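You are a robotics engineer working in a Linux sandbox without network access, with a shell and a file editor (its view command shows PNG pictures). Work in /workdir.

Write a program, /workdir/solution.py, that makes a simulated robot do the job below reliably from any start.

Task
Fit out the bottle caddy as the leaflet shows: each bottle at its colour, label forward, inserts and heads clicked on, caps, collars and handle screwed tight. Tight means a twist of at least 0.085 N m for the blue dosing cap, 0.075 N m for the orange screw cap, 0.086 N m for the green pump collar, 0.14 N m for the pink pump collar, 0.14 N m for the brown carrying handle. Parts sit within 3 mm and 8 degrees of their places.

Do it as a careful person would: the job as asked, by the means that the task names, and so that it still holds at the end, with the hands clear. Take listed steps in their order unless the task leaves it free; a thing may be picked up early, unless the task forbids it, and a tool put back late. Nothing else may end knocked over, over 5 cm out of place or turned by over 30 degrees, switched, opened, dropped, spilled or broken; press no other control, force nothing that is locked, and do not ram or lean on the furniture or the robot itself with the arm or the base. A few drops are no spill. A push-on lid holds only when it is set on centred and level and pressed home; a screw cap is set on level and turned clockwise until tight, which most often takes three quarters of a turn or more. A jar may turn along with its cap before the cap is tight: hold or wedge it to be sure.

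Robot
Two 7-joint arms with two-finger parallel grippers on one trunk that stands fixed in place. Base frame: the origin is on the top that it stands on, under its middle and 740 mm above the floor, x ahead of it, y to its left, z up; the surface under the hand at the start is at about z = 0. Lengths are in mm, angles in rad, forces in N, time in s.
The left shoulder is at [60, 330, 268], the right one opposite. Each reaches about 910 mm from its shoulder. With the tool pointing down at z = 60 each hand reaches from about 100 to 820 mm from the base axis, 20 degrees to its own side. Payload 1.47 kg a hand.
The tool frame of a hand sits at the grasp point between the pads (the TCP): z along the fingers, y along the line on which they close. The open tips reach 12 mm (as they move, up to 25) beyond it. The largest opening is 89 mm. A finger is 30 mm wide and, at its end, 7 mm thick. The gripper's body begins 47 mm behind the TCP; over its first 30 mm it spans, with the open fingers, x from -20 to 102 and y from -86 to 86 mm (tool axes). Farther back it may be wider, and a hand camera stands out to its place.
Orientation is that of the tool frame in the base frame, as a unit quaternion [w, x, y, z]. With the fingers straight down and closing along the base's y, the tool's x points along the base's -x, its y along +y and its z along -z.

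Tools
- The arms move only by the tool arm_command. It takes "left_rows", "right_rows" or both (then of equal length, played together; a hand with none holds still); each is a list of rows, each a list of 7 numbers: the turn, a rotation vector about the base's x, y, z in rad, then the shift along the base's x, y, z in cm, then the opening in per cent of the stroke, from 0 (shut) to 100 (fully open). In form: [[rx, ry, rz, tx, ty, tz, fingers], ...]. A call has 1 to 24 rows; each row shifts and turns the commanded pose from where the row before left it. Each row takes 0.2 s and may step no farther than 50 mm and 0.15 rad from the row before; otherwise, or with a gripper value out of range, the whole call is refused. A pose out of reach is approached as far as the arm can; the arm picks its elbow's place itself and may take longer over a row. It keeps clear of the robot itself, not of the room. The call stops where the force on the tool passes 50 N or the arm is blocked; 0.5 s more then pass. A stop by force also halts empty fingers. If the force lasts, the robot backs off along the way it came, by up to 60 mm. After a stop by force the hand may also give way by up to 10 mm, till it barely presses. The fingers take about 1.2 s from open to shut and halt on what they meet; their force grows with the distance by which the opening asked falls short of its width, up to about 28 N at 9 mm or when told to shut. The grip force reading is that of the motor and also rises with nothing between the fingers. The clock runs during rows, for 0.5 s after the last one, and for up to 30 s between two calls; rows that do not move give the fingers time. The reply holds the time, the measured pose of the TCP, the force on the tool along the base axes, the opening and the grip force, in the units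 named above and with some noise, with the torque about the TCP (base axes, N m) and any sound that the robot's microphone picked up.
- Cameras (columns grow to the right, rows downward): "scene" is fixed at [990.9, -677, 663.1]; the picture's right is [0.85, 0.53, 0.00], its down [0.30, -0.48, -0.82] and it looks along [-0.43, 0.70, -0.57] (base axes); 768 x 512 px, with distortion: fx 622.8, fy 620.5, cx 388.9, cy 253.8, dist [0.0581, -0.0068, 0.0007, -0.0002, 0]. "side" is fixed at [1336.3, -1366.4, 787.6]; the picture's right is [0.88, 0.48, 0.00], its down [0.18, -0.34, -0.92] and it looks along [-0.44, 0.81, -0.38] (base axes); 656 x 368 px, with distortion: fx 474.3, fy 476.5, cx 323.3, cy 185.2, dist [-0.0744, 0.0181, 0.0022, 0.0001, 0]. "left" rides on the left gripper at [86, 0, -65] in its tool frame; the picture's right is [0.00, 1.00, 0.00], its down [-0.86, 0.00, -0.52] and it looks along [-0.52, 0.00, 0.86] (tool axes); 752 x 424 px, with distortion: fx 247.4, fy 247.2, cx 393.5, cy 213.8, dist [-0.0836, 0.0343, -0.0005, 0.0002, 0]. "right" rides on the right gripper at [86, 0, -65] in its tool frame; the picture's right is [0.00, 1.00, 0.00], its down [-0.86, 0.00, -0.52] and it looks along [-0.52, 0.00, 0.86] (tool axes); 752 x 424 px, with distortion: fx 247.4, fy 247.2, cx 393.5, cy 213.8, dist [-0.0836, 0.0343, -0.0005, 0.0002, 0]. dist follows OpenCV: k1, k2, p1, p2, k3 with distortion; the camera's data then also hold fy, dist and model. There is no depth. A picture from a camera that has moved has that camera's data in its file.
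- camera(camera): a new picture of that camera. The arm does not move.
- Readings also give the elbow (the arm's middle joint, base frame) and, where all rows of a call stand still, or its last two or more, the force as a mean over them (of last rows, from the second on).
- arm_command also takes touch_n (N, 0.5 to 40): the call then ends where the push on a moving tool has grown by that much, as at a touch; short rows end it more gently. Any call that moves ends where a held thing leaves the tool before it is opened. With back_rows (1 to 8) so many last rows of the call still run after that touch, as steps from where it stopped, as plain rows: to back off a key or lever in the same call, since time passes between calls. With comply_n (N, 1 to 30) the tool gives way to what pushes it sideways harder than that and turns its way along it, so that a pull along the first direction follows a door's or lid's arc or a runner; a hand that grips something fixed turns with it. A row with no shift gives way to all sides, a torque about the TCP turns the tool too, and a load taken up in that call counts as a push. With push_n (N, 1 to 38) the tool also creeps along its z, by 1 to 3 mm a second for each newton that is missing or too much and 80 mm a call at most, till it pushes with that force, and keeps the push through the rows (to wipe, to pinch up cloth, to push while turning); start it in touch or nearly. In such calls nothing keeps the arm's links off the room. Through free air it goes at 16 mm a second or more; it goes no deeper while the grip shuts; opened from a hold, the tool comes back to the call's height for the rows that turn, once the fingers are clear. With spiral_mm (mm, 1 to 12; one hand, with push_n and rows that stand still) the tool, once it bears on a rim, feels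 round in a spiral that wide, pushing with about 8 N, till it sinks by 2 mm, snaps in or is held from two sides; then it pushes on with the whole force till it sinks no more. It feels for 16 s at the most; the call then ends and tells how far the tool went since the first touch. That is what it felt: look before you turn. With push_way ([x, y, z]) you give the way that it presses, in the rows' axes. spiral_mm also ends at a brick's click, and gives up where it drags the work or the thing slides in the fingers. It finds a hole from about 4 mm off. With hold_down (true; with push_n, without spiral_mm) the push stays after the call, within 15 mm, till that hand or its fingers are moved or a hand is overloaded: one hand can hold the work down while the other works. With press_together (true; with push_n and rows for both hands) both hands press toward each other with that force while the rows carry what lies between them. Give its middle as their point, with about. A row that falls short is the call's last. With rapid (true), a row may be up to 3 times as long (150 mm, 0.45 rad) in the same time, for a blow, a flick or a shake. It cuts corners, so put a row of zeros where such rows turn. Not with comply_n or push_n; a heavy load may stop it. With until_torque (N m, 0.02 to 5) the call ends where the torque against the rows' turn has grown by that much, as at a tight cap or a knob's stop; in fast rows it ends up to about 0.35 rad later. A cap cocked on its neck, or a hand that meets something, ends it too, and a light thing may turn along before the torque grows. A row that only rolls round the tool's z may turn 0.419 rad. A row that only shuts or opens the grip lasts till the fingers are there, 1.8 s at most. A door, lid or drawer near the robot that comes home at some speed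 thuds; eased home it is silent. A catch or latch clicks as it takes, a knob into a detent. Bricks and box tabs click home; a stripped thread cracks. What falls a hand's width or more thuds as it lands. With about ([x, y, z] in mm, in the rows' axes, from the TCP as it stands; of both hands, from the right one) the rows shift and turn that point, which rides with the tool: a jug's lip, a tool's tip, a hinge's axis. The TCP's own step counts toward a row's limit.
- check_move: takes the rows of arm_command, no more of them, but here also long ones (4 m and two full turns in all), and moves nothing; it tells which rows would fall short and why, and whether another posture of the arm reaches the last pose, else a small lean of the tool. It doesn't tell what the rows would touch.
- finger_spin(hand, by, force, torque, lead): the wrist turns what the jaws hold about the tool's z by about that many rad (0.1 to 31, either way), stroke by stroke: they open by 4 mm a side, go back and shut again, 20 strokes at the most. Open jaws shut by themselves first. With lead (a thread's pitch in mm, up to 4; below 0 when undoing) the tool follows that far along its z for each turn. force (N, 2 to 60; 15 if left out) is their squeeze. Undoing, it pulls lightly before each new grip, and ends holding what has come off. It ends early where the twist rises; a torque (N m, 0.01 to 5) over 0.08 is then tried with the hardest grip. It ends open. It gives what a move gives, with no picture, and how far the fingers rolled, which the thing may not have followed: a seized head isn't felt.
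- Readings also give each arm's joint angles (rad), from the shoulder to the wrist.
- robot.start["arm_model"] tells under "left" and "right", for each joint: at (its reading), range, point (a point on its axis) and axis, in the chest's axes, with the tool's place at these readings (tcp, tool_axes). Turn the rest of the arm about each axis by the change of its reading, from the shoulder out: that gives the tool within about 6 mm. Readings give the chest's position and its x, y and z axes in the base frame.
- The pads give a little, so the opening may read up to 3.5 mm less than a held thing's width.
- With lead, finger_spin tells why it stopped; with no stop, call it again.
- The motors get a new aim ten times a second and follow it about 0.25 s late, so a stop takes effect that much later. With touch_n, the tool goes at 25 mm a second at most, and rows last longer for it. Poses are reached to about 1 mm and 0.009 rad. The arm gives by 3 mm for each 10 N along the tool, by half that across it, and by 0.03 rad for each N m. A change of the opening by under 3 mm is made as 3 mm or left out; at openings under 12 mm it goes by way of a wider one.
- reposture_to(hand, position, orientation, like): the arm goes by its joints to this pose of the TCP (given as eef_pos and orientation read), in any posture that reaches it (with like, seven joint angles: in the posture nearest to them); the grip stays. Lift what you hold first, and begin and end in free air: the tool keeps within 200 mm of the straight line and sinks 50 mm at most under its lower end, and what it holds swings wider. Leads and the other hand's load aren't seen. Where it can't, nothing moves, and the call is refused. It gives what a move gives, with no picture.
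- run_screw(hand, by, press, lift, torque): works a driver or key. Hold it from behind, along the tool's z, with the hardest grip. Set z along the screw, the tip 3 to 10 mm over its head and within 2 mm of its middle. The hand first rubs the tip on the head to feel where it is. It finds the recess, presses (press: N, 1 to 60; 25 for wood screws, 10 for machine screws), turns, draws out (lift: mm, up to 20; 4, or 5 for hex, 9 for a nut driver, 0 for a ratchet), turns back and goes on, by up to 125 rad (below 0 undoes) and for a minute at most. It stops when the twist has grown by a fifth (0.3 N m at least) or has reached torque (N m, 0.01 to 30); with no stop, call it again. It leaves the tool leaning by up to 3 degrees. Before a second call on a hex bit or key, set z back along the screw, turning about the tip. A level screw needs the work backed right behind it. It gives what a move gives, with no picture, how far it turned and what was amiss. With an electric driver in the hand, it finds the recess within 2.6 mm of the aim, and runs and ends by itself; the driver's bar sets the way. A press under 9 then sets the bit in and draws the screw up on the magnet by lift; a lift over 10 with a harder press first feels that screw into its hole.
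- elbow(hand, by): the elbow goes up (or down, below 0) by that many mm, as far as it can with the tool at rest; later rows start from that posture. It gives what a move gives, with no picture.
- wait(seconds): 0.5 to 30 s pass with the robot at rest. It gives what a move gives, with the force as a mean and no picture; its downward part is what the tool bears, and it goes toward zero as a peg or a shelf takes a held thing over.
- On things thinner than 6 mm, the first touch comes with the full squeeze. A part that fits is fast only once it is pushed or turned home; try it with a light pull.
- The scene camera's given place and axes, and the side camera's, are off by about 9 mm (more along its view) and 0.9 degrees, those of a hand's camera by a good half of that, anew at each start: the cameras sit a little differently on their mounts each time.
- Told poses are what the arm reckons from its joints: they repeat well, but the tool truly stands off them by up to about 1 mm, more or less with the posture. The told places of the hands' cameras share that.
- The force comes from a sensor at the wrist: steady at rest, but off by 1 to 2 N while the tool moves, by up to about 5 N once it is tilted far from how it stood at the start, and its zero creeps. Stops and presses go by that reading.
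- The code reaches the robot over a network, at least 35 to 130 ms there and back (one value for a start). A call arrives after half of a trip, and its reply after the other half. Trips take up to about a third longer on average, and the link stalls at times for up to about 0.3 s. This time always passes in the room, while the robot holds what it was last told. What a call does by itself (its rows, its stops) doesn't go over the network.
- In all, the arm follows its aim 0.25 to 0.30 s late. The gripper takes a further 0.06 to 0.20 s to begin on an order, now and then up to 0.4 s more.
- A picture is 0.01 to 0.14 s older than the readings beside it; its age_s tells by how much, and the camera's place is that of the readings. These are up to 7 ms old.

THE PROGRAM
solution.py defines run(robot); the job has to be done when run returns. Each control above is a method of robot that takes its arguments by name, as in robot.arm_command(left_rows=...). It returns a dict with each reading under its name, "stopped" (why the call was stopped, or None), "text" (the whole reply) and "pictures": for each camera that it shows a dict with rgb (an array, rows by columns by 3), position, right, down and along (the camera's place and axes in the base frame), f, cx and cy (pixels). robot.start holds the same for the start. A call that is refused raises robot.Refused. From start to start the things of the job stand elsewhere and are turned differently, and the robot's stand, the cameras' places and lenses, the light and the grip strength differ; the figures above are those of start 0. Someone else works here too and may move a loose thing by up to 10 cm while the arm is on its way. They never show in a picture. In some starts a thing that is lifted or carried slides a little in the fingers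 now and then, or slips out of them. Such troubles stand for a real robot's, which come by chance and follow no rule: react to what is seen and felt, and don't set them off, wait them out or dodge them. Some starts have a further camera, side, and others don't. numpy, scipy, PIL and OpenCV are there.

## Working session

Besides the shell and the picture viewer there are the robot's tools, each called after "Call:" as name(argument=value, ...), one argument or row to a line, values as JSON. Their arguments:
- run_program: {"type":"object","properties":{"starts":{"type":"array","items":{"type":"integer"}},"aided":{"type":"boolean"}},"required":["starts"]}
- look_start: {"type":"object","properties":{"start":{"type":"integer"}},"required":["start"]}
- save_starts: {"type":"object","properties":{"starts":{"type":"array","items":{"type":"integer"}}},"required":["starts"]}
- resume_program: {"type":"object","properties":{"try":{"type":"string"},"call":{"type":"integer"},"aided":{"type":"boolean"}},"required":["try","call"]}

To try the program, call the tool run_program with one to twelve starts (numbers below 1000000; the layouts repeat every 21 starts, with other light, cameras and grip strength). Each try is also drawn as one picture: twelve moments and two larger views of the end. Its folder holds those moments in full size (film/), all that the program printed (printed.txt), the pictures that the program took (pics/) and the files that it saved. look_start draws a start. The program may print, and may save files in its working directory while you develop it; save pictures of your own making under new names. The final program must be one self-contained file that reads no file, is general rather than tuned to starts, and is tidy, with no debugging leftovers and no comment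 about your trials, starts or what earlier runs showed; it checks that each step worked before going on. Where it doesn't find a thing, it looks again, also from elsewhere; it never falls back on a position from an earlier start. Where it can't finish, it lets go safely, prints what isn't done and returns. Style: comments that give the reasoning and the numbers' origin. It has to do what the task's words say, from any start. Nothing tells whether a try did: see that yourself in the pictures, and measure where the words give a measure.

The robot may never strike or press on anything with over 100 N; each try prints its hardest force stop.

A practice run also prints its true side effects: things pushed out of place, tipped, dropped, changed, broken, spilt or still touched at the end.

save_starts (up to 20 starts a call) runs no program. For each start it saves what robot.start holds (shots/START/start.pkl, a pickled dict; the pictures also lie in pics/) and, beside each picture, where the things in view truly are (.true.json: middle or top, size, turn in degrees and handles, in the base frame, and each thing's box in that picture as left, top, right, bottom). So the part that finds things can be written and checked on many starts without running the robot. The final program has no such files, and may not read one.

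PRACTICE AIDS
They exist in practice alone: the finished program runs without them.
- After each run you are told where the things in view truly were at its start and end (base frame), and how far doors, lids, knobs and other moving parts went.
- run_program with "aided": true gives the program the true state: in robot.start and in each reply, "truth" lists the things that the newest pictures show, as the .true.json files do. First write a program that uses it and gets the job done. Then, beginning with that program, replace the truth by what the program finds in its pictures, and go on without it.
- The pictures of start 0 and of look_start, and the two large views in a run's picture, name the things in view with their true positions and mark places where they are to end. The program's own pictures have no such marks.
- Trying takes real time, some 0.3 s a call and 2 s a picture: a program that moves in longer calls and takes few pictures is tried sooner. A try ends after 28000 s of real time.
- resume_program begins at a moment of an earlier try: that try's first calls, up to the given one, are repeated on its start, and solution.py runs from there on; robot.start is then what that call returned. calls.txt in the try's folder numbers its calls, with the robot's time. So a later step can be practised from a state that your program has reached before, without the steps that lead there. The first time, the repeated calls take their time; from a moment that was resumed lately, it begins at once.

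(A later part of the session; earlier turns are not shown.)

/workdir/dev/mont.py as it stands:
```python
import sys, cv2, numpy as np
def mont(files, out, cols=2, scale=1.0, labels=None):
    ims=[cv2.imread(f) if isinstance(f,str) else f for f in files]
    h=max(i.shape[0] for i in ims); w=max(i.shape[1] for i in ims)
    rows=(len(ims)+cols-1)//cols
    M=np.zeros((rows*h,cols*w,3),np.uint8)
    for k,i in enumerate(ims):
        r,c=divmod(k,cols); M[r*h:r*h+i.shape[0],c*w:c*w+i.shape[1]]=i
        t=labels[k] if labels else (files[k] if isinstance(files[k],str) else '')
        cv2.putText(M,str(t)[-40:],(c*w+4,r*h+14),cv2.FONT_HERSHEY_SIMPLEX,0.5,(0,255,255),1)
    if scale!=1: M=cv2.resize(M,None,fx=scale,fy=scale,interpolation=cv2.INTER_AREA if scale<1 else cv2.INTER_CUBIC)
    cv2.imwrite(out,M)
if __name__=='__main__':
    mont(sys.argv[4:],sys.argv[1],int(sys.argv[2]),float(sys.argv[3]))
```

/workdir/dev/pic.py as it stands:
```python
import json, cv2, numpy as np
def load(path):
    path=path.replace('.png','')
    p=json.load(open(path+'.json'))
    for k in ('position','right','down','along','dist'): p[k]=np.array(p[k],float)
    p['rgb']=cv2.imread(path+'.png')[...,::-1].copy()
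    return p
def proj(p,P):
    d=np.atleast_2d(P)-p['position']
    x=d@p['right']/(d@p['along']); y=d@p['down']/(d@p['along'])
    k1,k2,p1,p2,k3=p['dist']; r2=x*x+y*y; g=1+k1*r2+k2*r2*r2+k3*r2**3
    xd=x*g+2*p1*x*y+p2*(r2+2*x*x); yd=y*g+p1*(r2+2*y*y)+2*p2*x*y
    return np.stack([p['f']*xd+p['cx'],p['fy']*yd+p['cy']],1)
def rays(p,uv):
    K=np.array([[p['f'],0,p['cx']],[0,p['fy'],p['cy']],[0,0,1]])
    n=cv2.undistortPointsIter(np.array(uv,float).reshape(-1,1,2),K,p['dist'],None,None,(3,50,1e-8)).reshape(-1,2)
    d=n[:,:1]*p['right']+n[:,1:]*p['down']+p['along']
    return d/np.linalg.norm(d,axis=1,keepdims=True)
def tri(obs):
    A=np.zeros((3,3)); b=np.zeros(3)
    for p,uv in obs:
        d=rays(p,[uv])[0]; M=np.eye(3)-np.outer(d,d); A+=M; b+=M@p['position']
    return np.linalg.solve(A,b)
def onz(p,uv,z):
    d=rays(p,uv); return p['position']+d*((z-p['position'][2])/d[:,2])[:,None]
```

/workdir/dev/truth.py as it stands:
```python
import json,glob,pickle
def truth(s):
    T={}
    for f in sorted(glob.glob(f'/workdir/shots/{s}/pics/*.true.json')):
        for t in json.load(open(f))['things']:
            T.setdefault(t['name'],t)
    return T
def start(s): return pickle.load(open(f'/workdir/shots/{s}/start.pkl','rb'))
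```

```bash
cd /workdir; cat > dev/xb.py <<'EOF'
# exploration helpers
import numpy as np, time, os, sys, pickle
from scipy.spatial.transform import Rotation as Rot
DOWN=np.diag([-1.,1,-1])
def rz(a): return Rot.from_rotvec([0,0,a]).as_matrix()
def ry(a): return Rot.from_rotvec([0,a,0]).as_matrix()
def rx(a): return Rot.from_rotvec([a,0,0]).as_matrix()
def yaw(a): return rz(a)@DOWN
np.set_printoptions(precision=2,suppress=True,linewidth=200)
class B:
    def __init__(s,r): s.r=r; s.st=r.start; s.op={'left':100,'right':100}; s.n=0; os.makedirs('obs',exist_ok=True)
    def pose(s,h):
        q=s.st[h+'_orientation']; return np.array(s.st[h+'_eef_pos']),Rot.from_quat([*q[1:],q[0]]).as_matrix()
    def show(s,h,tag=''):
        st=s.st
        extra=[l for l in st['text'].split('\n') if not l.startswith(('time','left_','right_','chest','left joints','right joints'))]
        print(tag,h,'t',st['time'],'p',st[h+'_eef_pos'],'F',st[h+'_force'],'T',st[h+'_torque'],'op',st[h+'_opening'],'ff',st[h+'_finger_force'],extra)
    def rows(s,h,rows,**kw):
        for i in range(0,len(rows),24):
            s.st=s.r.arm_command(**{h+'_rows':[[float(v) for v in r] for r in rows[i:i+24]]},**kw)
            if s.st['stopped']: break
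    def move(s,h,p,R=None,op=None,step=40,quiet=False,**kw):
        if op is not None: s.op[h]=op
        p0,R0=s.pose(h)
        if R is None: R=R0
        d=np.array(p)-p0; w=Rot.from_matrix(R@R0.T).as_rotvec()
        n=int(max(1,np.ceil(np.linalg.norm(d)/step),np.ceil(np.linalg.norm(w)/0.14)))
        s.rows(h,[[*(w/n),*(d/n/10),s.op[h]]]*n,**kw)
        p1,R1=s.pose(h)
        if not quiet or s.st['stopped']: s.show(h,'move err %s %s'%(np.round(p1-p,1),np.round(Rot.from_matrix(R1@R.T).as_rotvec()*1000)))
    def grip(s,h,op):
        s.op[h]=op; s.rows(h,[[0,0,0,0,0,0,op]]); s.show(h,'grip')
    def still(s,h,n=1): s.rows(h,[[0,0,0,0,0,0,s.op[h]]]*n)
    def cam(s,c,tag=''):
        r=s.r.camera(camera=c); p=dict(r['pictures'][c]); p['st']={k:v for k,v in s.st.items() if k not in('pictures','arm_model')}; p['truth']=r.get('truth'); p['cam']=c
        s.n+=1; pickle.dump(p,open('obs/%03d_%s_%s.pkl'%(s.n,c,tag),'wb')); return p
EOF
cat > solution.py <<'EOF'
import sys; sys.path.insert(0,'/workdir/dev')
from xb import *
def run(robot):
    b=B(robot)
    b.move('left',[350,450,300],yaw(-1.5))
    for h,c in (('right',[430,-40,190]),('left',[430,100,190])):
        c=np.array(c,float)
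        b.move(h,c+[0,0,40],yaw(-1.0))
        for k,a in enumerate([-1.0,-1.7,-2.4,-3.1,-3.8,-4.5,-5.1]):
            b.move(h,c,yaw(a)); b.cam(h,'roll')
        b.move(h,c,yaw(-3.1))
        for d,R in (([0,80,0],yaw(-3.1)),([0,-80,0],yaw(-3.1)),([-70,0,0],yaw(-3.1)),([0,0,80],yaw(-3.1)),([0,0,-50],yaw(-3.1)),
                    ([-40,0,0],ry(0.5)@yaw(-3.1)),([-40,0,0],ry(-0.4)@yaw(-3.1)),([0,0,0],rx(0.5)@yaw(-3.1)),([0,0,0],rx(-0.5)@yaw(-3.1))):
            b.move(h,c+d,R); b.cam(h,'mv')
        if h=='right':
            b.move(h,[400,-400,280],yaw(-3.1))
    h='left'
    b.move(h,[300,150,200],ry(0.52)@yaw(-3.1))
    b.move(h,[238,110,100],ry(0.52)@yaw(-3.1)); b.cam(h,'leaf')
    b.move(h,[240,170,100],ry(0.52)@yaw(-3.1)); b.cam(h,'leaf')
    b.move(h,[300,150,200],ry(0.52)@yaw(-3.1))
    for op in (70,50,30,15,0):
        b.grip(h,op); b.cam(h,'op')
EOF
```

```text
(no output)
```

Call:
run_program(
  starts=[0],
)

```text
start 0: the program ran to its end; ended at 80 s after 86 calls; force stops 0; side effects: none; picture: runs/004_start0/film.png
truly, at the start (base frame, mm): wooden bottle caddy middle [394.0, 64.0, 33.0], turned -107.0 degrees; blue bottle middle [405.0, -387.0, 22.0], turned -154.0 degrees; green bottle middle [501.0, -172.0, 58.0], turned -108.0 degrees; orange bottle middle [432.0, -241.0, 58.0], turned -4.0 degrees; pink bottle middle [364.0, -144.0, 58.0], turned -5.0 degrees; thin spray pump middle [399.0, 274.0, 71.0], turned 90.0 degrees; thick foam pump middle [558.0, 369.0, 20.0], turned 0.0 degrees; pale blue pour spout middle [657.0, -285.0, 15.0], turned 119.0 degrees; blue dosing cap middle [562.0, -275.0, 24.0], turned 7.0 degrees; pale orange dropper plug middle [529.0, 18.0, 17.0], turned -119.0 degrees; orange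 screw cap middle [538.0, -69.0, 22.0], turned -130.0 degrees; green pump collar middle [611.0, 193.0, 17.0], turned 92.0 degrees; green spray head middle [634.0, 336.0, 17.0], turned -105.0 degrees; pink pump collar middle [504.0, 273.0, 17.0], turned 90.0 degrees; pink foam head middle [476.0, 373.0, 17.0], turned -59.0 degrees; brown carrying handle middle [643.0, 102.0, 17.0], turned 53.0 degrees
truly, at the end (base frame, mm): wooden bottle caddy middle [394.0, 64.0, 33.0], turned -107.0 degrees; blue bottle middle [405.0, -387.0, 22.0], turned -154.0 degrees; green bottle middle [501.0, -172.0, 58.0], turned -108.0 degrees; orange bottle middle [432.0, -241.0, 58.0], turned -4.0 degrees; pink bottle middle [364.0, -144.0, 58.0], turned -5.0 degrees; thin spray pump middle [399.0, 274.0, 71.0], turned 90.0 degrees; thick foam pump middle [558.0, 369.0, 20.0], turned 0.0 degrees; pale blue pour spout middle [657.0, -285.0, 15.0], turned 119.0 degrees; blue dosing cap middle [562.0, -275.0, 24.0], turned 7.0 degrees; pale orange dropper plug middle [529.0, 18.0, 17.0], turned -119.0 degrees; orange screw cap middle [538.0, -69.0, 22.0], turned -130.0 degrees; green pump collar middle [611.0, 193.0, 17.0], turned 92.0 degrees; green spray head middle [634.0, 336.0, 17.0], turned -105.0 degrees; pink pump collar middle [504.0, 273.0, 17.0], turned 90.0 degrees; pink foam head middle [476.0, 373.0, 17.0], turned -59.0 degrees; brown carrying handle middle [643.0, 102.0, 17.0], turned 53.0 degrees
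 [-0.1  0.6 -0.2] [ 1. -2.  3.] left t 49.3 p [429.9, 100.6, 189.8] F [0.1, 0.7, -0.1] T [-0.1, 0.02, 0.0] op 88.7 ff 0.1 []
move err [-0.3  0.5  0.6] [-0.  2.  2.] left t 53.0 p [429.7, 100.5, 190.6] F [0.3, 0.4, 0.1] T [-0.06, 0.04, 0.0] op 88.7 ff 0.0 []
move err [-0.1  0.6  0.3] [-2. -0.  0.] left t 54.0 p [429.9, 180.6, 190.3] F [-0.1, 0.2, 0.0] T [-0.02, -0.01, 0.0] op 88.7 ff 0.0 []
move err [ 0.  -0.2 -0.8] [2. 4. 0.] left t 55.8 p [430.0, 19.8, 189.2] F [-0.3, 0.4, 0.1] T [-0.05, -0.04, 0.01] op 88.7 ff 0.1 []
move err [-0.1  0.3  0.8] [ 2. -8.  0.] left t 57.2 p [359.9, 100.3, 190.8] F [0.5, 0.6, 0.6] T [-0.09, 0.07, 0.0] op 88.7 ff 0.0 []
move err [-0.1  0.  -0.1] [-6. -0. -4.] left t 58.5 p [429.9, 100.0, 269.9] F [-0.1, 0.2, 0.0] T [-0.04, 0.02, 0.0] op 88.7 ff 0.1 []
move err [ 0.4 -0.4 -1. ] [ 4.  6. -4.] left t 60.0 p [430.4, 99.6, 139.0] F [0.2, 0.6, 0.5] T [-0.08, 0.02, 0.01] op 88.7 ff 0.0 []
move err [-0.4 -0.3  1. ] [-2. -5.  2.] left t 61.5 p [389.6, 99.7, 191.0] F [0.8, 0.3, -0.8] T [-0.02, 0.19, 0.01] op 88.7 ff 0.0 []
move err [ 0.4 -0.3  0.7] [-1. -5.  5.] left t 63.5 p [390.4, 99.7, 190.7] F [0.2, 0.3, 0.8] T [-0.04, 0.07, -0.03] op 88.7 ff 0.0 []
move err [ 0.2  0.2 -0.7] [-1.  7. -3.] left t 65.2 p [430.2, 100.2, 189.3] F [-0.7, -1.7, -0.4] T [0.25, -0.1, -0.06] op 88.7 ff 0.1 []
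move err [-0.3  0.3  0.1] [ 5. -3. -2.] left t 67.5 p [429.7, 100.3, 190.1] F [1.3, 1.6, 0.3] T [-0.17, 0.18, -0.1] op 88.7 ff 0.1 []
move err [0.6 0.7 0.9] [ 2. -4. 10.] left t 69.3 p [300.6, 150.7, 200.9] F [0.6, 0.1, -0.7] T [-0.01, 0.16, 0.01] op 88.7 ff 0.2 []
move err [-0.7 -0.4  0. ] [-2.  4. -4.] left t 70.9 p [237.3, 109.6, 100.0] F [0.9, -0.1, -0.7] T [0.03, 0.2, -0.01] op 88.7 ff 0.0 []
move err [-0.1  0.2 -0.7] [-3.  2. -1.] left t 72.0 p [239.9, 170.2, 99.3] F [0.3, 0.4, -0.7] T [-0.04, 0.12, 0.03] op 88.7 ff 0.1 []
move err [ 0.2 -0.5  1.5] [-2.  2. -4.] left t 73.4 p [300.2, 149.5, 201.5] F [0.7, 0.2, -0.7] T [-0.01, 0.17, 0.02] op 88.7 ff 0.1 []
grip left t 75.0 p [300.0, 149.6, 201.1] F [0.6, 0.2, -0.8] T [-0.01, 0.17, 0.02] op 61.9 ff 0.1 []
grip left t 76.3 p [300.0, 149.6, 201.0] F [0.5, 0.1, -0.7] T [-0.01, 0.15, 0.02] op 44.8 ff 0.0 []
grip left t 77.5 p [300.0, 149.6, 201.0] F [0.5, 0.2, -0.7] T [-0.01, 0.15, 0.02] op 26.8 ff 0.0 []
grip left t 78.8 p [300.0, 149.6, 201.0] F [0.5, 0.1, -0.8] T [-0.01, 0.15, 0.01] op 12.7 ff 0.1 []
grip left t 79.9 p [299.9, 149.6, 200.8] F [0.5, 0.2, -0.8] T [-0.01, 0.16, 0.02] op 0.0 ff 23.0 []
```

```bash
cd /workdir; ls runs/004_start0/obs | tr '\n' ' '; cat >> dev/pic.py <<'EOF'
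import pickle, glob
def obs(run,pat='*'):
    return [dict(pickle.load(open(f,'rb')),file=f) for f in sorted(glob.glob(f'/workdir/runs/{run}*/obs/{pat}.pkl'))]
def bgr(p): return np.ascontiguousarray(p['rgb'][...,::-1])
def zoom(p,box,s):
    l,t,r,b=box; return cv2.resize(bgr(p)[t:b,l:r],None,fx=s,fy=s,interpolation=cv2.INTER_CUBIC)
EOF
python3 -c "
import sys; sys.path.insert(0,'dev')
from pic import *
from mont import mont
o=obs('004','*leaf')
ims=[cv2.rotate(zoom(p,(170,60,620,330),3.2),cv2.ROTATE_180) for p in o]
mont(ims,'view/a.png',1,1,['a','b'])
"
```

```text
001_right_roll.pkl 002_right_roll.pkl 003_right_roll.pkl 004_right_roll.pkl 005_right_roll.pkl 006_right_roll.pkl 007_right_roll.pkl 008_right_mv.pkl 009_right_mv.pkl 010_right_mv.pkl 011_right_mv.pkl 012_right_mv.pkl 013_right_mv.pkl 014_right_mv.pkl 015_right_mv.pkl 016_right_mv.pkl 017_left_roll.pkl 018_left_roll.pkl 019_left_roll.pkl 020_left_roll.pkl 021_left_roll.pkl 022_left_roll.pkl 023_left_roll.pkl 024_left_mv.pkl 025_left_mv.pkl 026_left_mv.pkl 027_left_mv.pkl 028_left_mv.pkl 029_left_mv.pkl 030_left_mv.pkl 031_left_mv.pkl 032_left_mv.pkl 033_left_leaf.pkl 034_left_leaf.pkl 035_left_op.pkl 036_left_op.pkl 037_left_op.pkl 038_left_op.pkl 039_left_op.pkl 
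```

View /workdir/view/a.png

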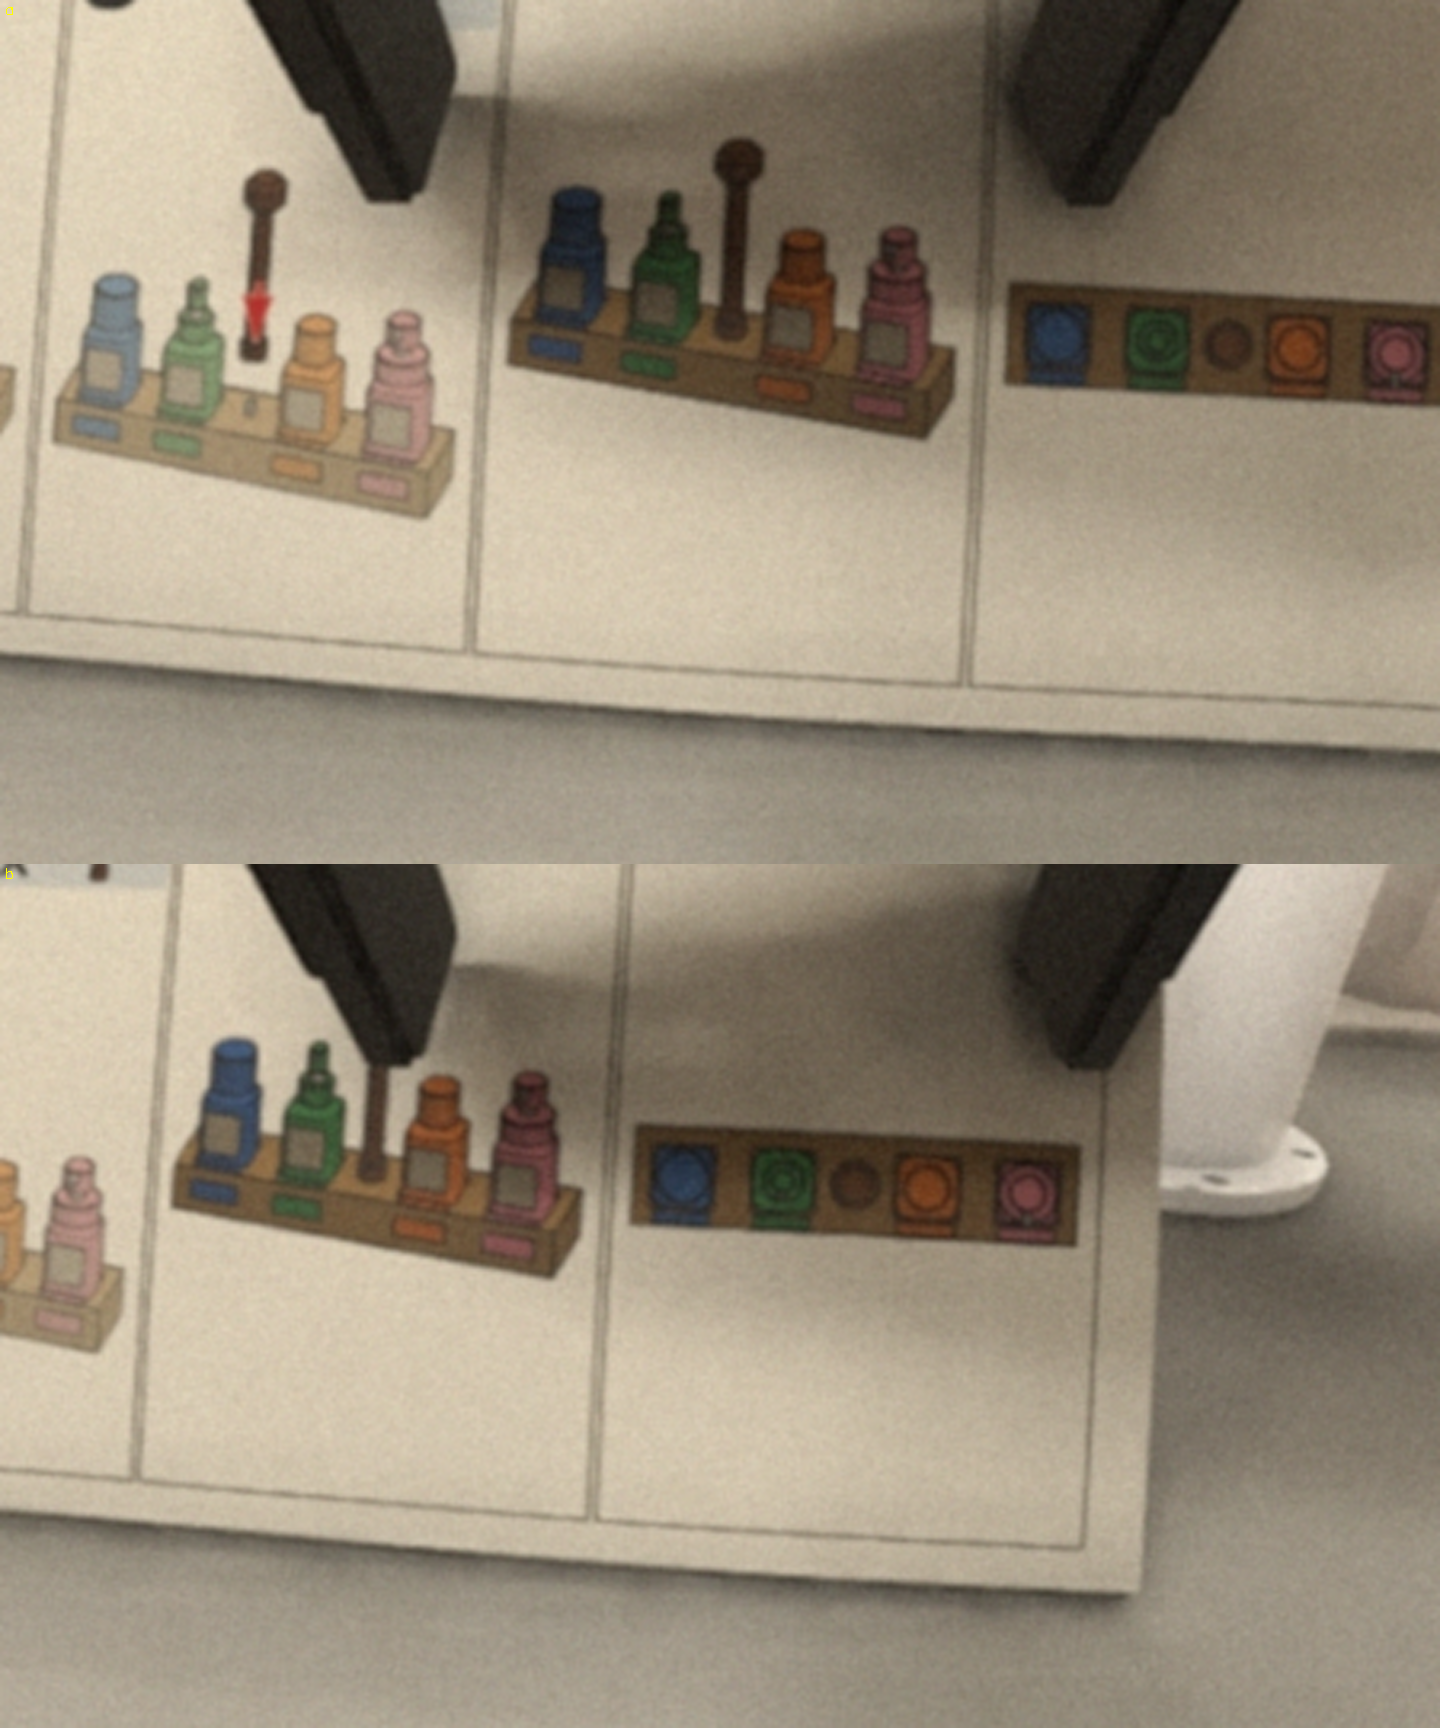

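```bash
cd /workdir
cat > dev/cal1.py <<'EOF'
import sys; sys.path.insert(0,'/workdir/dev')
from pic import *
from scipy.spatial.transform import Rotation as Rot
from scipy.optimize import least_squares
import time
np.set_printoptions(precision=3,suppress=True,linewidth=200)
def tool(p):
    h=p['cam']; q=p['st'][h+'_orientation']; return np.array(p['st'][h+'_eef_pos']),Rot.from_quat([*q[1:],q[0]]).as_matrix()
def camR(p): 
    M=np.stack([p['right'],p['down'],p['along']],1); U,_,V=np.linalg.svd(M); return U@V
def feats(p):
    g=cv2.cvtColor(p['rgb'],cv2.COLOR_RGB2GRAY)
    g=cv2.createCLAHE(2.0,(4,4)).apply(g)
    k,d=cv2.SIFT_create(1500,contrastThreshold=0.02,enable_precise_upscale=True).detectAndCompute(g,None)
    uv=np.array([a.pt for a in k]); 
    K=np.array([[p['f'],0,p['cx']],[0,p['fy'],p['cy']],[0,0,1]])
    n=cv2.undistortPointsIter(uv.reshape(-1,1,2),K,p['dist'],None,None,(3,50,1e-8)).reshape(-1,2)
    n=np.c_[n,np.ones(len(n))]
    return uv,n/np.linalg.norm(n,axis=1,keepdims=True),d
def pairs(O):
    F=[feats(p) for p in O]; out=[]
    bf=cv2.BFMatcher()
    for i in range(len(O)):
        for j in range(i):
            m=bf.knnMatch(F[i][2],F[j][2],k=2)
            m=[a for a,b in m if a.distance<0.75*b.distance]
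            for a in m: out.append((i,j,*F[i][1][a.queryIdx],*F[j][1][a.trainIdx],*F[i][0][a.queryIdx],*F[j][0][a.trainIdx]))
    return np.array(out)
def solve(O,M,sel=None,verbose=True):
    if sel is not None: M=M[np.isin(M[:,0],sel)&np.isin(M[:,1],sel)]
    C=np.array([p['position'] for p in O]); R=np.array([camR(p) for p in O])
    def res(x,M,full=False):
        i=M[:,0].astype(int); j=M[:,1].astype(int)
        dR=Rot.from_rotvec(x[3:6]/200).as_matrix()
        Cc=C+R@x[:3]; Rc=R@dR
        a=np.einsum('nij,nj->ni',Rc[i],M[:,2:5]); b=np.einsum('nij,nj->ni',Rc[j],M[:,5:8])
        t=Cc[j]-Cc[i]; n=np.cross(a,b); e=(t*n).sum(1)
        r=e/np.sqrt((np.cross(t,a)**2).sum(1)+(np.cross(t,b)**2).sum(1))*247
        if full:
            s=(np.cross(t,b)*n).sum(1)/(n*n).sum(1); return r,s,Cc[i]+a*s[:,None]
        return r
    x=np.zeros(6); r,s,P=res(x,M,True)
    ok=(abs(r)<12)&(s>130)&(s<900)&(np.linalg.norm(M[:,8:10]-M[:,10:12],axis=1)>5)
    M=M[ok]
    for sc in (3,1,0.4):
        o=least_squares(lambda x:np.r_[res(x,M),x*0.02],x,loss='cauchy',f_scale=sc); x=o.x
    r=res(x,M)
    cov=np.linalg.inv(o.jac.T@o.jac)*0.3**2
    if verbose: print(len(M),'med',np.median(abs(r)).round(3),x[:3],np.degrees(x[3:]/200),'sd',np.sqrt(np.diag(cov)))
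    return x
if __name__=='__main__':
  for h in ('right','left'):
    O=obs(sys.argv[1],f'*{h}_roll')+obs(sys.argv[1],f'*{h}_mv')
    for p in O[:3]:
        t,R=tool(p); print(R.T@(p['position']-t),(R.T@camR(p)).ravel())
    t=time.time(); M=pairs(O); print(time.time()-t)
    solve(O,M)
    solve(O,M,[0,1,2,3,4,5,6]); solve(O,M,[0,2,4,6,7,8,9,10,11]); solve(O,M,[3,7,8,9,10,11,12,13,14,15]); solve(O,M,[1,3,5,12,15]); solve(O,M,[0,2,4,6,13,14])
EOF
python3 dev/cal1.py 004
```

```text
[ 86.847   0.024 -64.553] [ 0.001 -0.856 -0.517  1.     0.002 -0.001  0.002 -0.517  0.856]
[ 87.236  -0.234 -64.516] [-0.001 -0.856 -0.517  1.    -0.002  0.    -0.001 -0.517  0.856]
[ 86.876  -0.323 -64.977] [-0.001 -0.856 -0.517  1.    -0.001 -0.001  0.    -0.517  0.856]
3.8336777687072754
8338 med 0.214 [ -0.545   1.085 -10.163] [-0.065  0.034 -0.016] sd [0.057 0.059 0.058 0.029 0.036 0.025]
1413 med 0.224 [  5.146  -1.068 -28.749] [-0.094 -1.601  2.617] sd [3.123 5.638 9.828 0.066 3.158 5.229]
2259 med 0.226 [ -0.51    9.169 -23.294] [-0.056  0.056 -0.008] sd [0.1   4.891 8.014 0.057 0.068 0.071]
3965 med 0.192 [ -0.762   1.038 -10.283] [-0.066  0.071 -0.007] sd [0.129 0.147 0.099 0.081 0.061 0.037]
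759 med 0.196 [ -0.649  -0.447 -11.784] [-0.127  0.007  0.028] sd [0.248 0.314 0.354 0.091 0.14  0.07 ]
786 med 0.248 [ -0.301   1.023 -10.57 ] [-0.036  0.008  0.039] sd [0.155 0.196 0.344 0.081 0.112 0.128]
[ 86.094  -0.102 -65.251] [-0.003 -0.856 -0.517  1.    -0.002 -0.002  0.001 -0.517  0.856]
[ 86.091  -0.226 -65.597] [-0.001 -0.856 -0.517  1.    -0.001 -0.    -0.001 -0.517  0.856]
[ 86.004  -0.108 -65.384] [-0.002 -0.856 -0.517  1.    -0.002 -0.001  0.    -0.517  0.856]
3.7750916481018066
6907 med 0.259 [ 2.577 -1.794 -6.715] [-0.19  -0.066 -0.204] sd [0.056 0.063 0.064 0.034 0.038 0.03 ]
1146 med 0.157 [  8.373   6.662 -23.529] [-0.14  -1.987  3.046] sd [ 4.831  4.685 10.046  0.209  5.797  9.582]
2099 med 0.263 [  2.301   3.436 -15.468] [-0.201 -0.024 -0.203] sd [0.092 1.965 3.301 0.055 0.071 0.08 ]
3322 med 0.246 [ 2.745 -1.543 -6.731] [-0.213 -0.085 -0.225] sd [0.107 0.13  0.087 0.076 0.064 0.035]
486 med 0.244 [ 2.307 -0.715 -6.079] [-0.197  0.021 -0.205] sd [0.265 1.008 0.662 0.23  0.214 0.258]
909 med 0.25 [ 3.169 -1.762 -8.04 ] [-0.173 -0.193 -0.166] sd [0.17  0.227 0.49  0.103 0.15  0.206]/workdir/dev/cal1.py:38: RuntimeWarning: invalid value encountered in divide
  r=e/np.sqrt((np.cross(t,a)**2).sum(1)+(np.cross(t,b)**2).sum(1))*247
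```

```bash
cd /workdir; python3 -c "
import sys; sys.path.insert(0,'dev')
from cal1 import *
np.set_printoptions(precision=2)
for p in obs('004'):
    t,R=tool(p); Rc=camR(p)
    M=np.array([[0,-0.856,-0.517],[1,0,0],[0,-0.517,0.856]]); M/=np.linalg.norm(M,axis=0)
    Rt=Rc@M.T
    tc=p['position']-Rt@[86.3,0,-65]
    print(p['file'][-18:],t,'cam-derived minus read',tc-t, Rot.from_matrix(Rt@R.T).as_rotvec()*1000,p['age_s'])
" | cut -c1-150; python3 - <<'EOF'
import sys; sys.path.insert(0,'/workdir/dev')
from cal1 import *
from truth import *
np.set_printoptions(precision=2)
for s in range(12):
    S=start(s); out=[]
    for h in ('left','right'):
        p=S['pictures'][h]; p['cam']=h; p['st']=S; t,R=tool(p)
        out+=[R.T@(p['position']-t),Rot.from_matrix(R.T@camR(p)).as_rotvec()*100,p['cx'],p['cy'],p['dist'][:2]]
    print(s,*out)
EOF
```

```text
001_right_roll.pkl [430.2 -40.2 190.3] cam-derived minus read [-0.34  0.45 -0.47] [-0.95  1.88  0.79] 0.04
002_right_roll.pkl [429.8 -40.1 188.9] cam-derived minus read [-0.14  0.93 -0.44] [-0.67 -1.22 -1.32] 0.037
003_right_roll.pkl [429.6 -39.9 190.6] cam-derived minus read [0.1  0.7  0.02] [ 0.01  0.66 -1.17] 0.033
004_right_roll.pkl [430.1 -39.6 189.5] cam-derived minus read [ 0.32  0.81 -0.2 ] [ 0.39  0.48 -1.7 ] 0.039
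005_right_roll.pkl [429.9 -40.4 190.3] cam-derived minus read [0.32 0.52 0.05] [ 0.19  1.17 -2.52] 0.036
006_right_roll.pkl [429.8 -40.4 190. ] cam-derived minus read [ 0.03  0.49 -0.14] [ 0.6   2.15 -1.55] 0.033
007_right_roll.pkl [430.  -39.5 189.8] cam-derived minus read [ 0.22  0.48 -0.11] [ 0.35  0.65 -2.08] 0.039
s/008_right_mv.pkl [429.5  40.1 190.4] cam-derived minus read [ 0.2   0.77 -0.1 ] [-0.11  1.64 -1.21] 0.041
s/009_right_mv.pkl [ 430.  -120.3  189.7] cam-derived minus read [ 0.2   0.75 -0.09] [-0.2  -0.76 -1.84] 0.038
s/010_right_mv.pkl [360.1 -39.3 189.9] cam-derived minus read [-0.06  0.75 -0.13] [ 1.65  0.72 -1.49] 0.033
s/011_right_mv.pkl [430.1 -40.3 270. ] cam-derived minus read [0.04 0.78 0.01] [ 0.11  1.   -1.08] 0.039
s/012_right_mv.pkl [429.8 -39.3 139.7] cam-derived minus read [-0.09  0.49 -0.35] [-1.04  1.41 -0.91] 0.035
s/013_right_mv.pkl [389.5 -40.3 190. ] cam-derived minus read [-0.4   0.62 -0.29] [-0.21  1.84 -0.26] 0.021
s/014_right_mv.pkl [390.5 -40.3 190.9] cam-derived minus read [-0.1   0.69 -0.16] [-1.18  1.94 -1.3 ] 0.018
s/015_right_mv.pkl [430.5 -39.8 189.6] cam-derived minus read [0.12 0.88 0.2 ] [ 0.29 -0.49 -0.25] 0.048
s/016_right_mv.pkl [429.8 -40.3 190.9] cam-derived minus read [-0.24  0.6  -0.25] [-1.12  1.04 -1.77] 0.046
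/017_left_roll.pkl [430.1 100.4 191. ] cam-derived minus read [-0.22 -0.4   0.27] [-0.71  0.8  -2.6 ] 0.028
/018_left_roll.pkl [429.7 100.2 188.5] cam-derived minus read [-0.24 -0.28  0.65] [-0.49 -0.68 -1.04] 0.024
/019_left_roll.pkl [429.7 100.4 188.7] cam-derived minus read [-0.26 -0.32  0.37] [ 0.12  0.14 -2.15] 0.019
/020_left_roll.pkl [429.7 100.4 188.7] cam-derived minus read [-0.37 -0.33  0.38] [ 0.01  0.22 -2.18] 0.034
/021_left_roll.pkl [429.7 100.4 188.7] cam-derived minus read [-0.37 -0.33  0.38] [-0.02  0.22 -2.18] 0.029
/022_left_roll.pkl [429.7 100.4 188.7] cam-derived minus read [-0.37 -0.33  0.38] [ 0.01  0.22 -2.18] 0.024
/023_left_roll.pkl [429.9 100.6 189.8] cam-derived minus read [-0.39 -0.22  0.37] [ 0.04  2.47 -0.13] 0.015
bs/024_left_mv.pkl [429.9 180.6 190.3] cam-derived minus read [-0.12 -0.15  0.63] [ 0.02  1.41 -1.13] 0.037
bs/025_left_mv.pkl [430.   19.8 189.2] cam-derived minus read [-0.46 -0.43  0.61] [-1.41 -0.38 -0.73] 0.038
bs/026_left_mv.pkl [359.9 100.3 190.8] cam-derived minus read [ 0.21 -0.54  0.38] [ 0.4  -0.26 -1.37] 0.02
bs/027_left_mv.pkl [429.9 100.  269.9] cam-derived minus read [ 0.14 -0.37  0.28] [0.36 2.02 0.32] 0.016
bs/028_left_mv.pkl [430.4  99.6 139. ] cam-derived minus read [-0.24 -0.51  0.43] [-1.26  0.11 -0.02] 0.045
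bs/029_left_mv.pkl [389.6  99.7 191. ] cam-derived minus read [-0.18 -0.52  0.32] [ 0.32  2.17 -0.25] 0.018
bs/030_left_mv.pkl [390.4  99.7 190.7] cam-derived minus read [-0.34 -0.22  0.26] [-0.16  1.28 -0.52] 0.039
bs/031_left_mv.pkl [430.2 100.2 189.3] cam-derived minus read [-0.08  0.07  0.34] [ 0.52  1.09 -1.8 ] 0.045
bs/032_left_mv.pkl [429.7 100.3 190.1] cam-derived minus read [-0.04 -0.69  0.19] [1.04 0.46 0.48] 0.019
/033_left_leaf.pkl [237.3 109.6 100. ] cam-derived minus read [-0.72 -0.62 -0.15] [ 0.55  1.78 -1.65] 0.029
/034_left_leaf.pkl [239.9 170.2  99.3] cam-derived minus read [-0.48 -0.62  0.5 ] [-0.02  1.33 -1.48] 0.034
bs/035_left_op.pkl [300.  149.6 201.1] cam-derived minus read [-0.39 -0.3  -0.05] [ 1.28  0.74 -1.04] 0.017
bs/036_left_op.pkl [300.  149.6 201. ] cam-derived minus read [-0.39 -0.3   0.05] [ 1.16  0.74 -1.02] 0.022
bs/037_left_op.pkl [300.  149.6 201. ] cam-derived minus read [-0.39 -0.3   0.05] [ 1.16  0.74 -1.02] 0.041
bs/038_left_op.pkl [300.  149.6 201. ] cam-derived minus read [-0.39 -0.3  -0.05] [ 1.16  0.74 -1.02] 0.047
bs/039_left_op.pkl [299.9 149.6 200.8] cam-derived minus read [-0.29 -0.3   0.15] [ 1.06  0.74 -1.05] 0.042
0 [ 86.57  -0.2  -65.17] [-42.47 -42.62 152.98] 393.5 213.8 [-0.08  0.03] [ 86.1   0.6 -64.4] [-42.41 -42.58 152.92] 393.5 213.8 [-0.08  0.03]
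1 [ 86.83   0.38 -65.63] [-42.62 -42.65 152.88] 393.5 213.8 [-0.08  0.03] [ 85.57   0.13 -64.77] [-42.51 -42.58 152.87] 393.5 213.8 [-0.08  0.03]
2 [ 86.77  -0.23 -65.57] [-42.61 -42.64 152.94] 393.5 213.8 [-0.08  0.03] [ 85.5   0.8 -64.9] [-42.77 -42.68 152.89] 393.5 213.8 [-0.08  0.03]
3 [ 86.6   0.7 -65.5] [-42.68 -42.48 152.84] 393.5 213.8 [-0.08  0.03] [ 85.8  -0.9 -64.6] [-42.71 -42.4  152.76] 393.5 213.8 [-0.08  0.03]
4 [ 86.     0.18 -65.3 ] [-42.71 -42.54 152.97] 393.5 213.8 [-0.08  0.03] [ 86.6  -0.3 -64.5] [-42.67 -42.58 152.96] 393.5 213.8 [-0.08  0.03]
5 [ 86.2  -0.3 -65.3] [-42.53 -42.57 152.89] 393.5 213.8 [-0.08  0.03] [ 86.9    0.83 -64.7 ] [-42.58 -42.71 152.9 ] 393.5 213.8 [-0.08  0.03]
6 [ 86.1    0.57 -65.1 ] [-42.5  -42.71 152.88] 393.5 213.8 [-0.08  0.03] [ 86.5  -0.3 -64.4] [-42.53 -42.72 152.83] 393.5 213.8 [-0.08  0.03]
7 [ 86.1   0.8 -65.1] [-42.51 -42.66 152.9 ] 393.5 213.8 [-0.08  0.03] [ 86.2  -0.9 -65. ] [-42.62 -42.47 152.79] 393.5 213.8 [-0.08  0.03]
8 [ 86.1  -0.7 -65.5] [-42.65 -42.38 152.89] 393.5 213.8 [-0.08  0.03] [ 87.23   0.93 -64.63] [-42.74 -42.43 152.85] 393.5 213.8 [-0.08  0.03]
9 [ 85.8   0.4 -65.3] [-42.68 -42.62 152.74] 393.5 213.8 [-0.08  0.03] [ 86.96  -0.37 -64.65] [-42.73 -42.68 152.78] 393.5 213.8 [-0.08  0.03]
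10 [ 85.8   -0.14 -65.1 ] [-42.58 -42.78 152.78] 393.5 213.8 [-0.08  0.03] [ 86.8   -0.25 -64.6 ] [-42.52 -42.78 153.05] 393.5 213.8 [-0.08  0.03]
11 [ 87.1   0.5 -65.1] [-42.55 -42.57 152.89] 393.5 213.8 [-0.08  0.03] [ 85.5   -0.37 -64.6 ] [-42.63 -42.64 152.87] 393.5 213.8 [-0.08  0.03]
```

```bash
cd /workdir; sed -n 18,30p runs/004_start0/printed.txt | cut -c1-420
```

```text
move err [ 0.5  0.2 -0.4] [ 1. -2. -1.] right t 31.4 p [430.5, -39.8, 189.6] F [-0.4, 0.2, -0.1] T [-0.04, -0.05, -0.02] op 88.7 ff 0.1 []
move err [-0.2 -0.3  0.9] [ 1. -4.  3.] right t 33.7 p [429.8, -40.3, 190.9] F [0.2, -0.1, 0.1] T [0.02, 0.02, -0.01] op 88.7 ff 0.2 []
move err [-1.4 -1.1 -0.5] [-4. -0.  6.] right t 36.4 p [398.6, -401.1, 279.5] F [-0.1, -0.1, 0.2] T [0.02, -0.02, -0.01] op 88.7 ff 0.0 []
move err [-0.3 -0.6 -1.2] [-1. -2.  1.] left t 38.9 p [429.7, 99.4, 228.8] F [0.7, 0.7, 0.1] T [-0.1, 0.11, 0.0] op 88.7 ff 0.1 []
move err [0.1 0.4 1. ] [-1. -2.  1.] left t 39.7 p [430.1, 100.4, 191.0] F [0.3, 0.4, -0.3] T [-0.06, 0.04, 0.0] op 88.7 ff 0.2 []
move err [-0.3  0.2 -1.5] [  5.   7. 258.] left t 41.4 p [429.7, 100.2, 188.5] F [0.4, 0.2, 0.1] T [-0.02, 0.07, 0.0] op 88.7 ff 0.0 ['left hand out of reach, approached as far as the arm can: row 5 (row 5: joint 7 at its end (1 is at the shoulder); short by 1.0 mm and 0.122 rad)']
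move err [-0.3  0.4 -1.3] [  8.   3. 961.] left t 42.2 p [429.7, 100.4, 188.7] F [0.3, 0.4, 0.0] T [-0.06, 0.04, 0.0] op 88.7 ff 0.0 ['left hand out of reach, approached as far as the arm can: row 1 (row 1: joint 7 at its end (1 is at the shoulder); short by 0.0 mm and 0.14 rad)']
move err [-0.3  0.4 -1.3] [   9.    0. 1661.] left t 43.1 p [429.7, 100.4, 188.7] F [0.4, 0.3, 0.2] T [-0.05, 0.05, 0.0] op 88.7 ff 0.0 ['left hand out of reach, approached as far as the arm can: row 1 (row 1: joint 7 at its end (1 is at the shoulder); short by 0.0 mm and 0.14 rad)']
move err [-0.3  0.4 -1.3] [  10.   -3. 2361.] left t 44.0 p [429.7, 100.4, 188.7] F [0.3, 0.3, 0.1] T [-0.04, 0.04, 0.0] op 88.7 ff 0.0 ['left hand out of reach, approached as far as the arm can: row 1 (row 1: joint 7 at its end (1 is at the shoulder); short by 0.0 mm and 0.14 rad)']
move err [-0.3  0.4 -1.3] [  10.   -8. 3061.] left t 44.8 p [429.7, 100.4, 188.7] F [0.2, 0.2, 0.1] T [-0.04, 0.03, 0.0] op 88.7 ff 0.1 ['left hand out of reach, approached as far as the arm can: row 1 (row 1: joint 7 at its end (1 is at the shoulder); short by 0.0 mm and 0.14 rad)']
move err [-0.1  0.6 -0.2] [ 1. -2.  3.] left t 49.3 p [429.9, 100.6, 189.8] F [0.1, 0.7, -0.1] T [-0.1, 0.02, 0.0] op 88.7 ff 0.1 []
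move err [-0.3  0.5  0.6] [-0.  2.  2.] left t 53.0 p [429.7, 100.5, 190.6] F [0.3, 0.4, 0.1] T [-0.06, 0.04, 0.0] op 88.7 ff 0.0 []
move err [-0.1  0.6  0.3] [-2. -0.  0.] left t 54.0 p [429.9, 180.6, 190.3] F [-0.1, 0.2, 0.0] T [-0.02, -0.01, 0.0] op 88.7 ff 0.0 []
```

View /workdir/runs/004_start0/film.png

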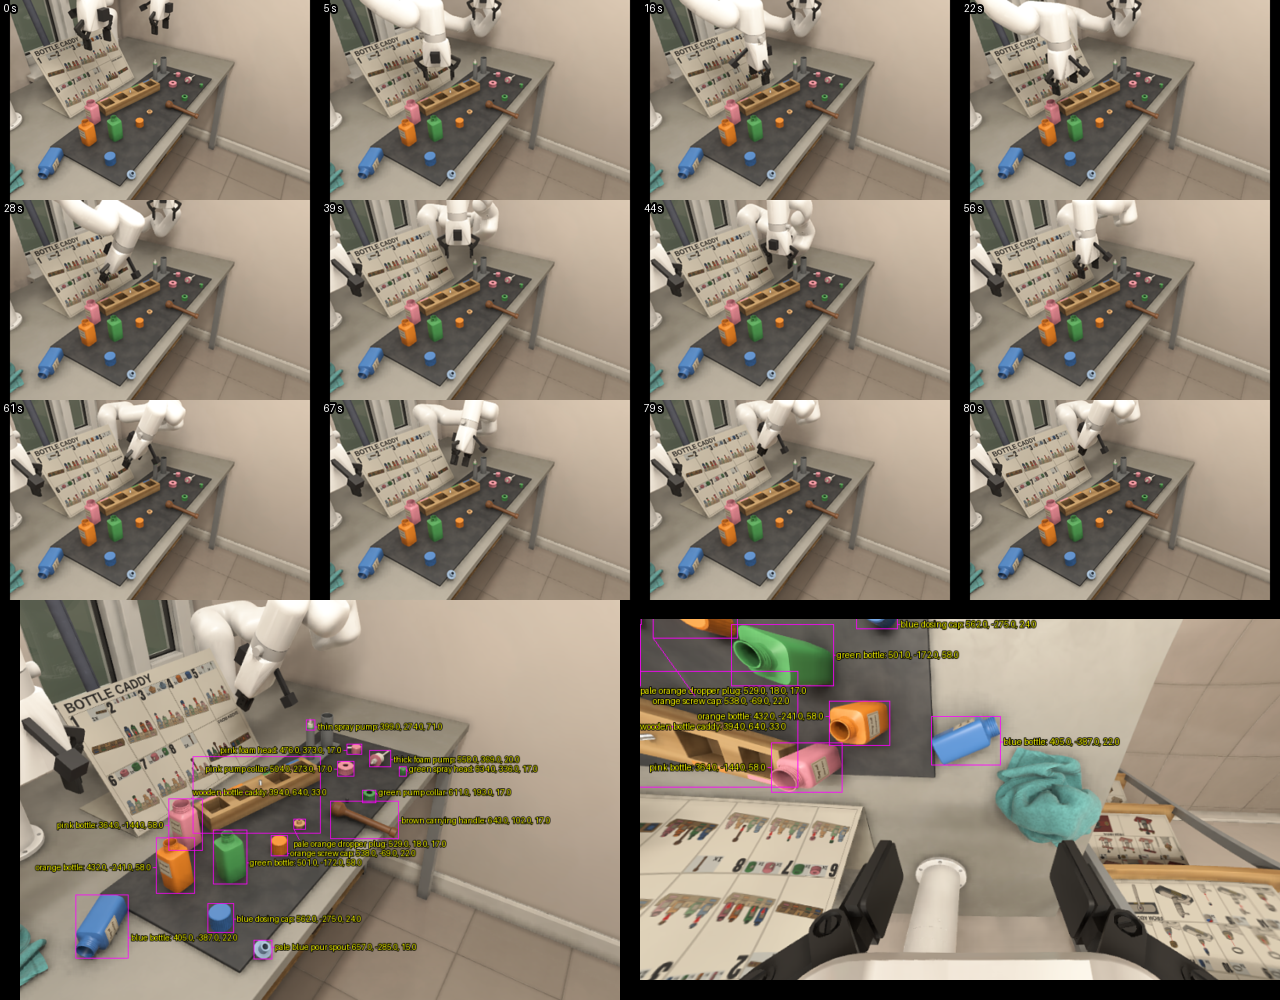

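```bash
cd /workdir
cat >> dev/xb.py <<'EOF'
def tip(w): return np.sqrt(55**2-(w/2-8.9)**2)-30
def tr(b,name):
    for t in b.T:
        if t['name']==name: return np.array(t['centre'],float),np.radians(t['yaw'])
def calset(b,h,c):
    sg=1 if h=='left' else -1; c=np.array(c,float)
    b.move(h,c+[0,0,60],yaw(sg*1.0),quiet=True)
    for a in [1.0,1.7,2.4,3.1,3.8,4.5,5.1]:
        b.move(h,c,yaw(sg*a),quiet=True); b.still(h); b.cam(h,'roll')
    Y=yaw(sg*3.1)
    b.move(h,c,Y,quiet=True)
    for d,R in (([0,80,0],Y),([0,-80,0],Y),([-70,0,0],Y),([0,0,80],Y),([0,0,-20],Y),
                ([-40,0,0],ry(0.5)@Y),([-40,0,0],ry(-0.4)@Y),([0,0,0],rx(0.5)@Y),([0,0,0],rx(-0.5)@Y)):
        b.move(h,c+d,R,quiet=True); b.still(h); b.cam(h,'mv')
    b.move(h,c+[0,0,60],Y,quiet=True)
EOF
cat > solution.py <<'EOF'
import sys; sys.path.insert(0,'/workdir/dev')
from xb import *
pi=np.pi
def run(robot):
    b=B(robot); b.T=robot.start['truth']
    b.move('left',[400,400,300],yaw(1.5))
    calset(b,'right',[430,-60,210])
    b.move('right',[400,-400,280],yaw(-3.1))
    calset(b,'left',[430,60,210])
    for h,o,sg in (('right','left',1),('left','right',-1)):
        # o views from the side
        b.move(h,[450,-sg*300,300],yaw(-sg*pi/2))
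        b.move(o,[450,sg*250,300],yaw(sg*pi/2))
        V=rx(-sg*1.25)@yaw(sg*pi/2)
        b.move(o,[450,sg*140,270],V)
        P=np.array([450,-sg*20,300.])
        if h=='right':
            for a,op in ((pi/2,100),(pi/2,50),(pi/2,0),(pi*.75,100),(pi,100),(pi,40),(1.25*pi,100),(1.5*pi,100),(pi,100)):
                b.move(h,P,yaw(-sg*a),op,quiet=True); b.still(h,4); b.cam(o,'gripper')
            b.move(o,[450,sg*90,200],V)
            for a,op in ((pi*.75,100),(pi/2,100),(pi/2,50),(pi,100),(1.25*pi,100),(1.5*pi,100),(1.5*pi,30),(pi,100)):
                b.move(h,P,yaw(-sg*a),op,quiet=True); b.still(h,4); b.cam(o,'gripper')
            items=[('pale blue pour spout',10),('pale orange dropper plug',10),('orange screw cap',24),('blue dosing cap',26),('green bottle',60),('blue bottle',60),('orange bottle',60),('pink bottle',60)]
        else:
            items=[('green pump collar',14),('pink pump collar',14),('green spray head',14),('pink foam head',14),('thin spray pump',116),('brown carrying handle',135)]
        for name,zt in items:
            c,y=tr(b,name)
            if 'head' in name or 'bottle' in name:
                step=pi if 'head' in name else pi/2
                a=y+pi/2; a+=np.round((-sg*pi-a)/step)*step
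            else: a=-sg*pi
            size=[t['size'][0] for t in b.T if t['name']==name][0]
            z=zt+24.5
            if 'bottle' in name: z=zt+23.4+8
            b.move(o,[450,sg*330,300],V,quiet=True)
            b.move(h,[c[0],c[1],260],yaw(a),(size+22)/.887,quiet=True)
            b.move(h,[c[0],c[1],z+40],yaw(a),quiet=True); b.cam(h,'pre')
            b.move(h,[c[0],c[1],z],yaw(a),step=20)
            b.grip(h,0); b.cam(h,'held')
            b.move(h,[c[0],c[1],300],yaw(a),quiet=True)
            b.move(h,P+[0,0,10],yaw(-sg*1.5*pi+sg*.0),quiet=True); b.cam(h,'heldup')
            long='pump' in name and 'collar' not in name or 'handle' in name or 'bottle' in name
            b.move(o,[450,sg*(75 if long else 40),165 if long else 185],V); b.still(o); b.cam(o,name.replace(' ','_'))
            b.move(h,P+[0,0,10],rx(sg*0.6)@yaw(-sg*1.5*pi),quiet=True) if not long else b.move(h,P+[0,0,-30],yaw(-sg*1.5*pi),quiet=True)
            b.still(h); b.cam(o,name.replace(' ','_'))
            b.move(o,[450,sg*330,300],V,quiet=True)
            b.move(h,P,yaw(-sg*pi),quiet=True)
            b.move(h,[c[0],c[1],300],yaw(a),quiet=True)
            b.move(h,[c[0],c[1],z+0.5],yaw(a))
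            b.grip(h,(size+22)/.887)
            b.move(h,[c[0],c[1],260],yaw(a),quiet=True)
        b.move(h,[450,-sg*300,300],yaw(-sg*pi),100)
        b.move(o,[450,sg*300,300],yaw(sg*pi/2))
EOF
```

```text
(no output)
```

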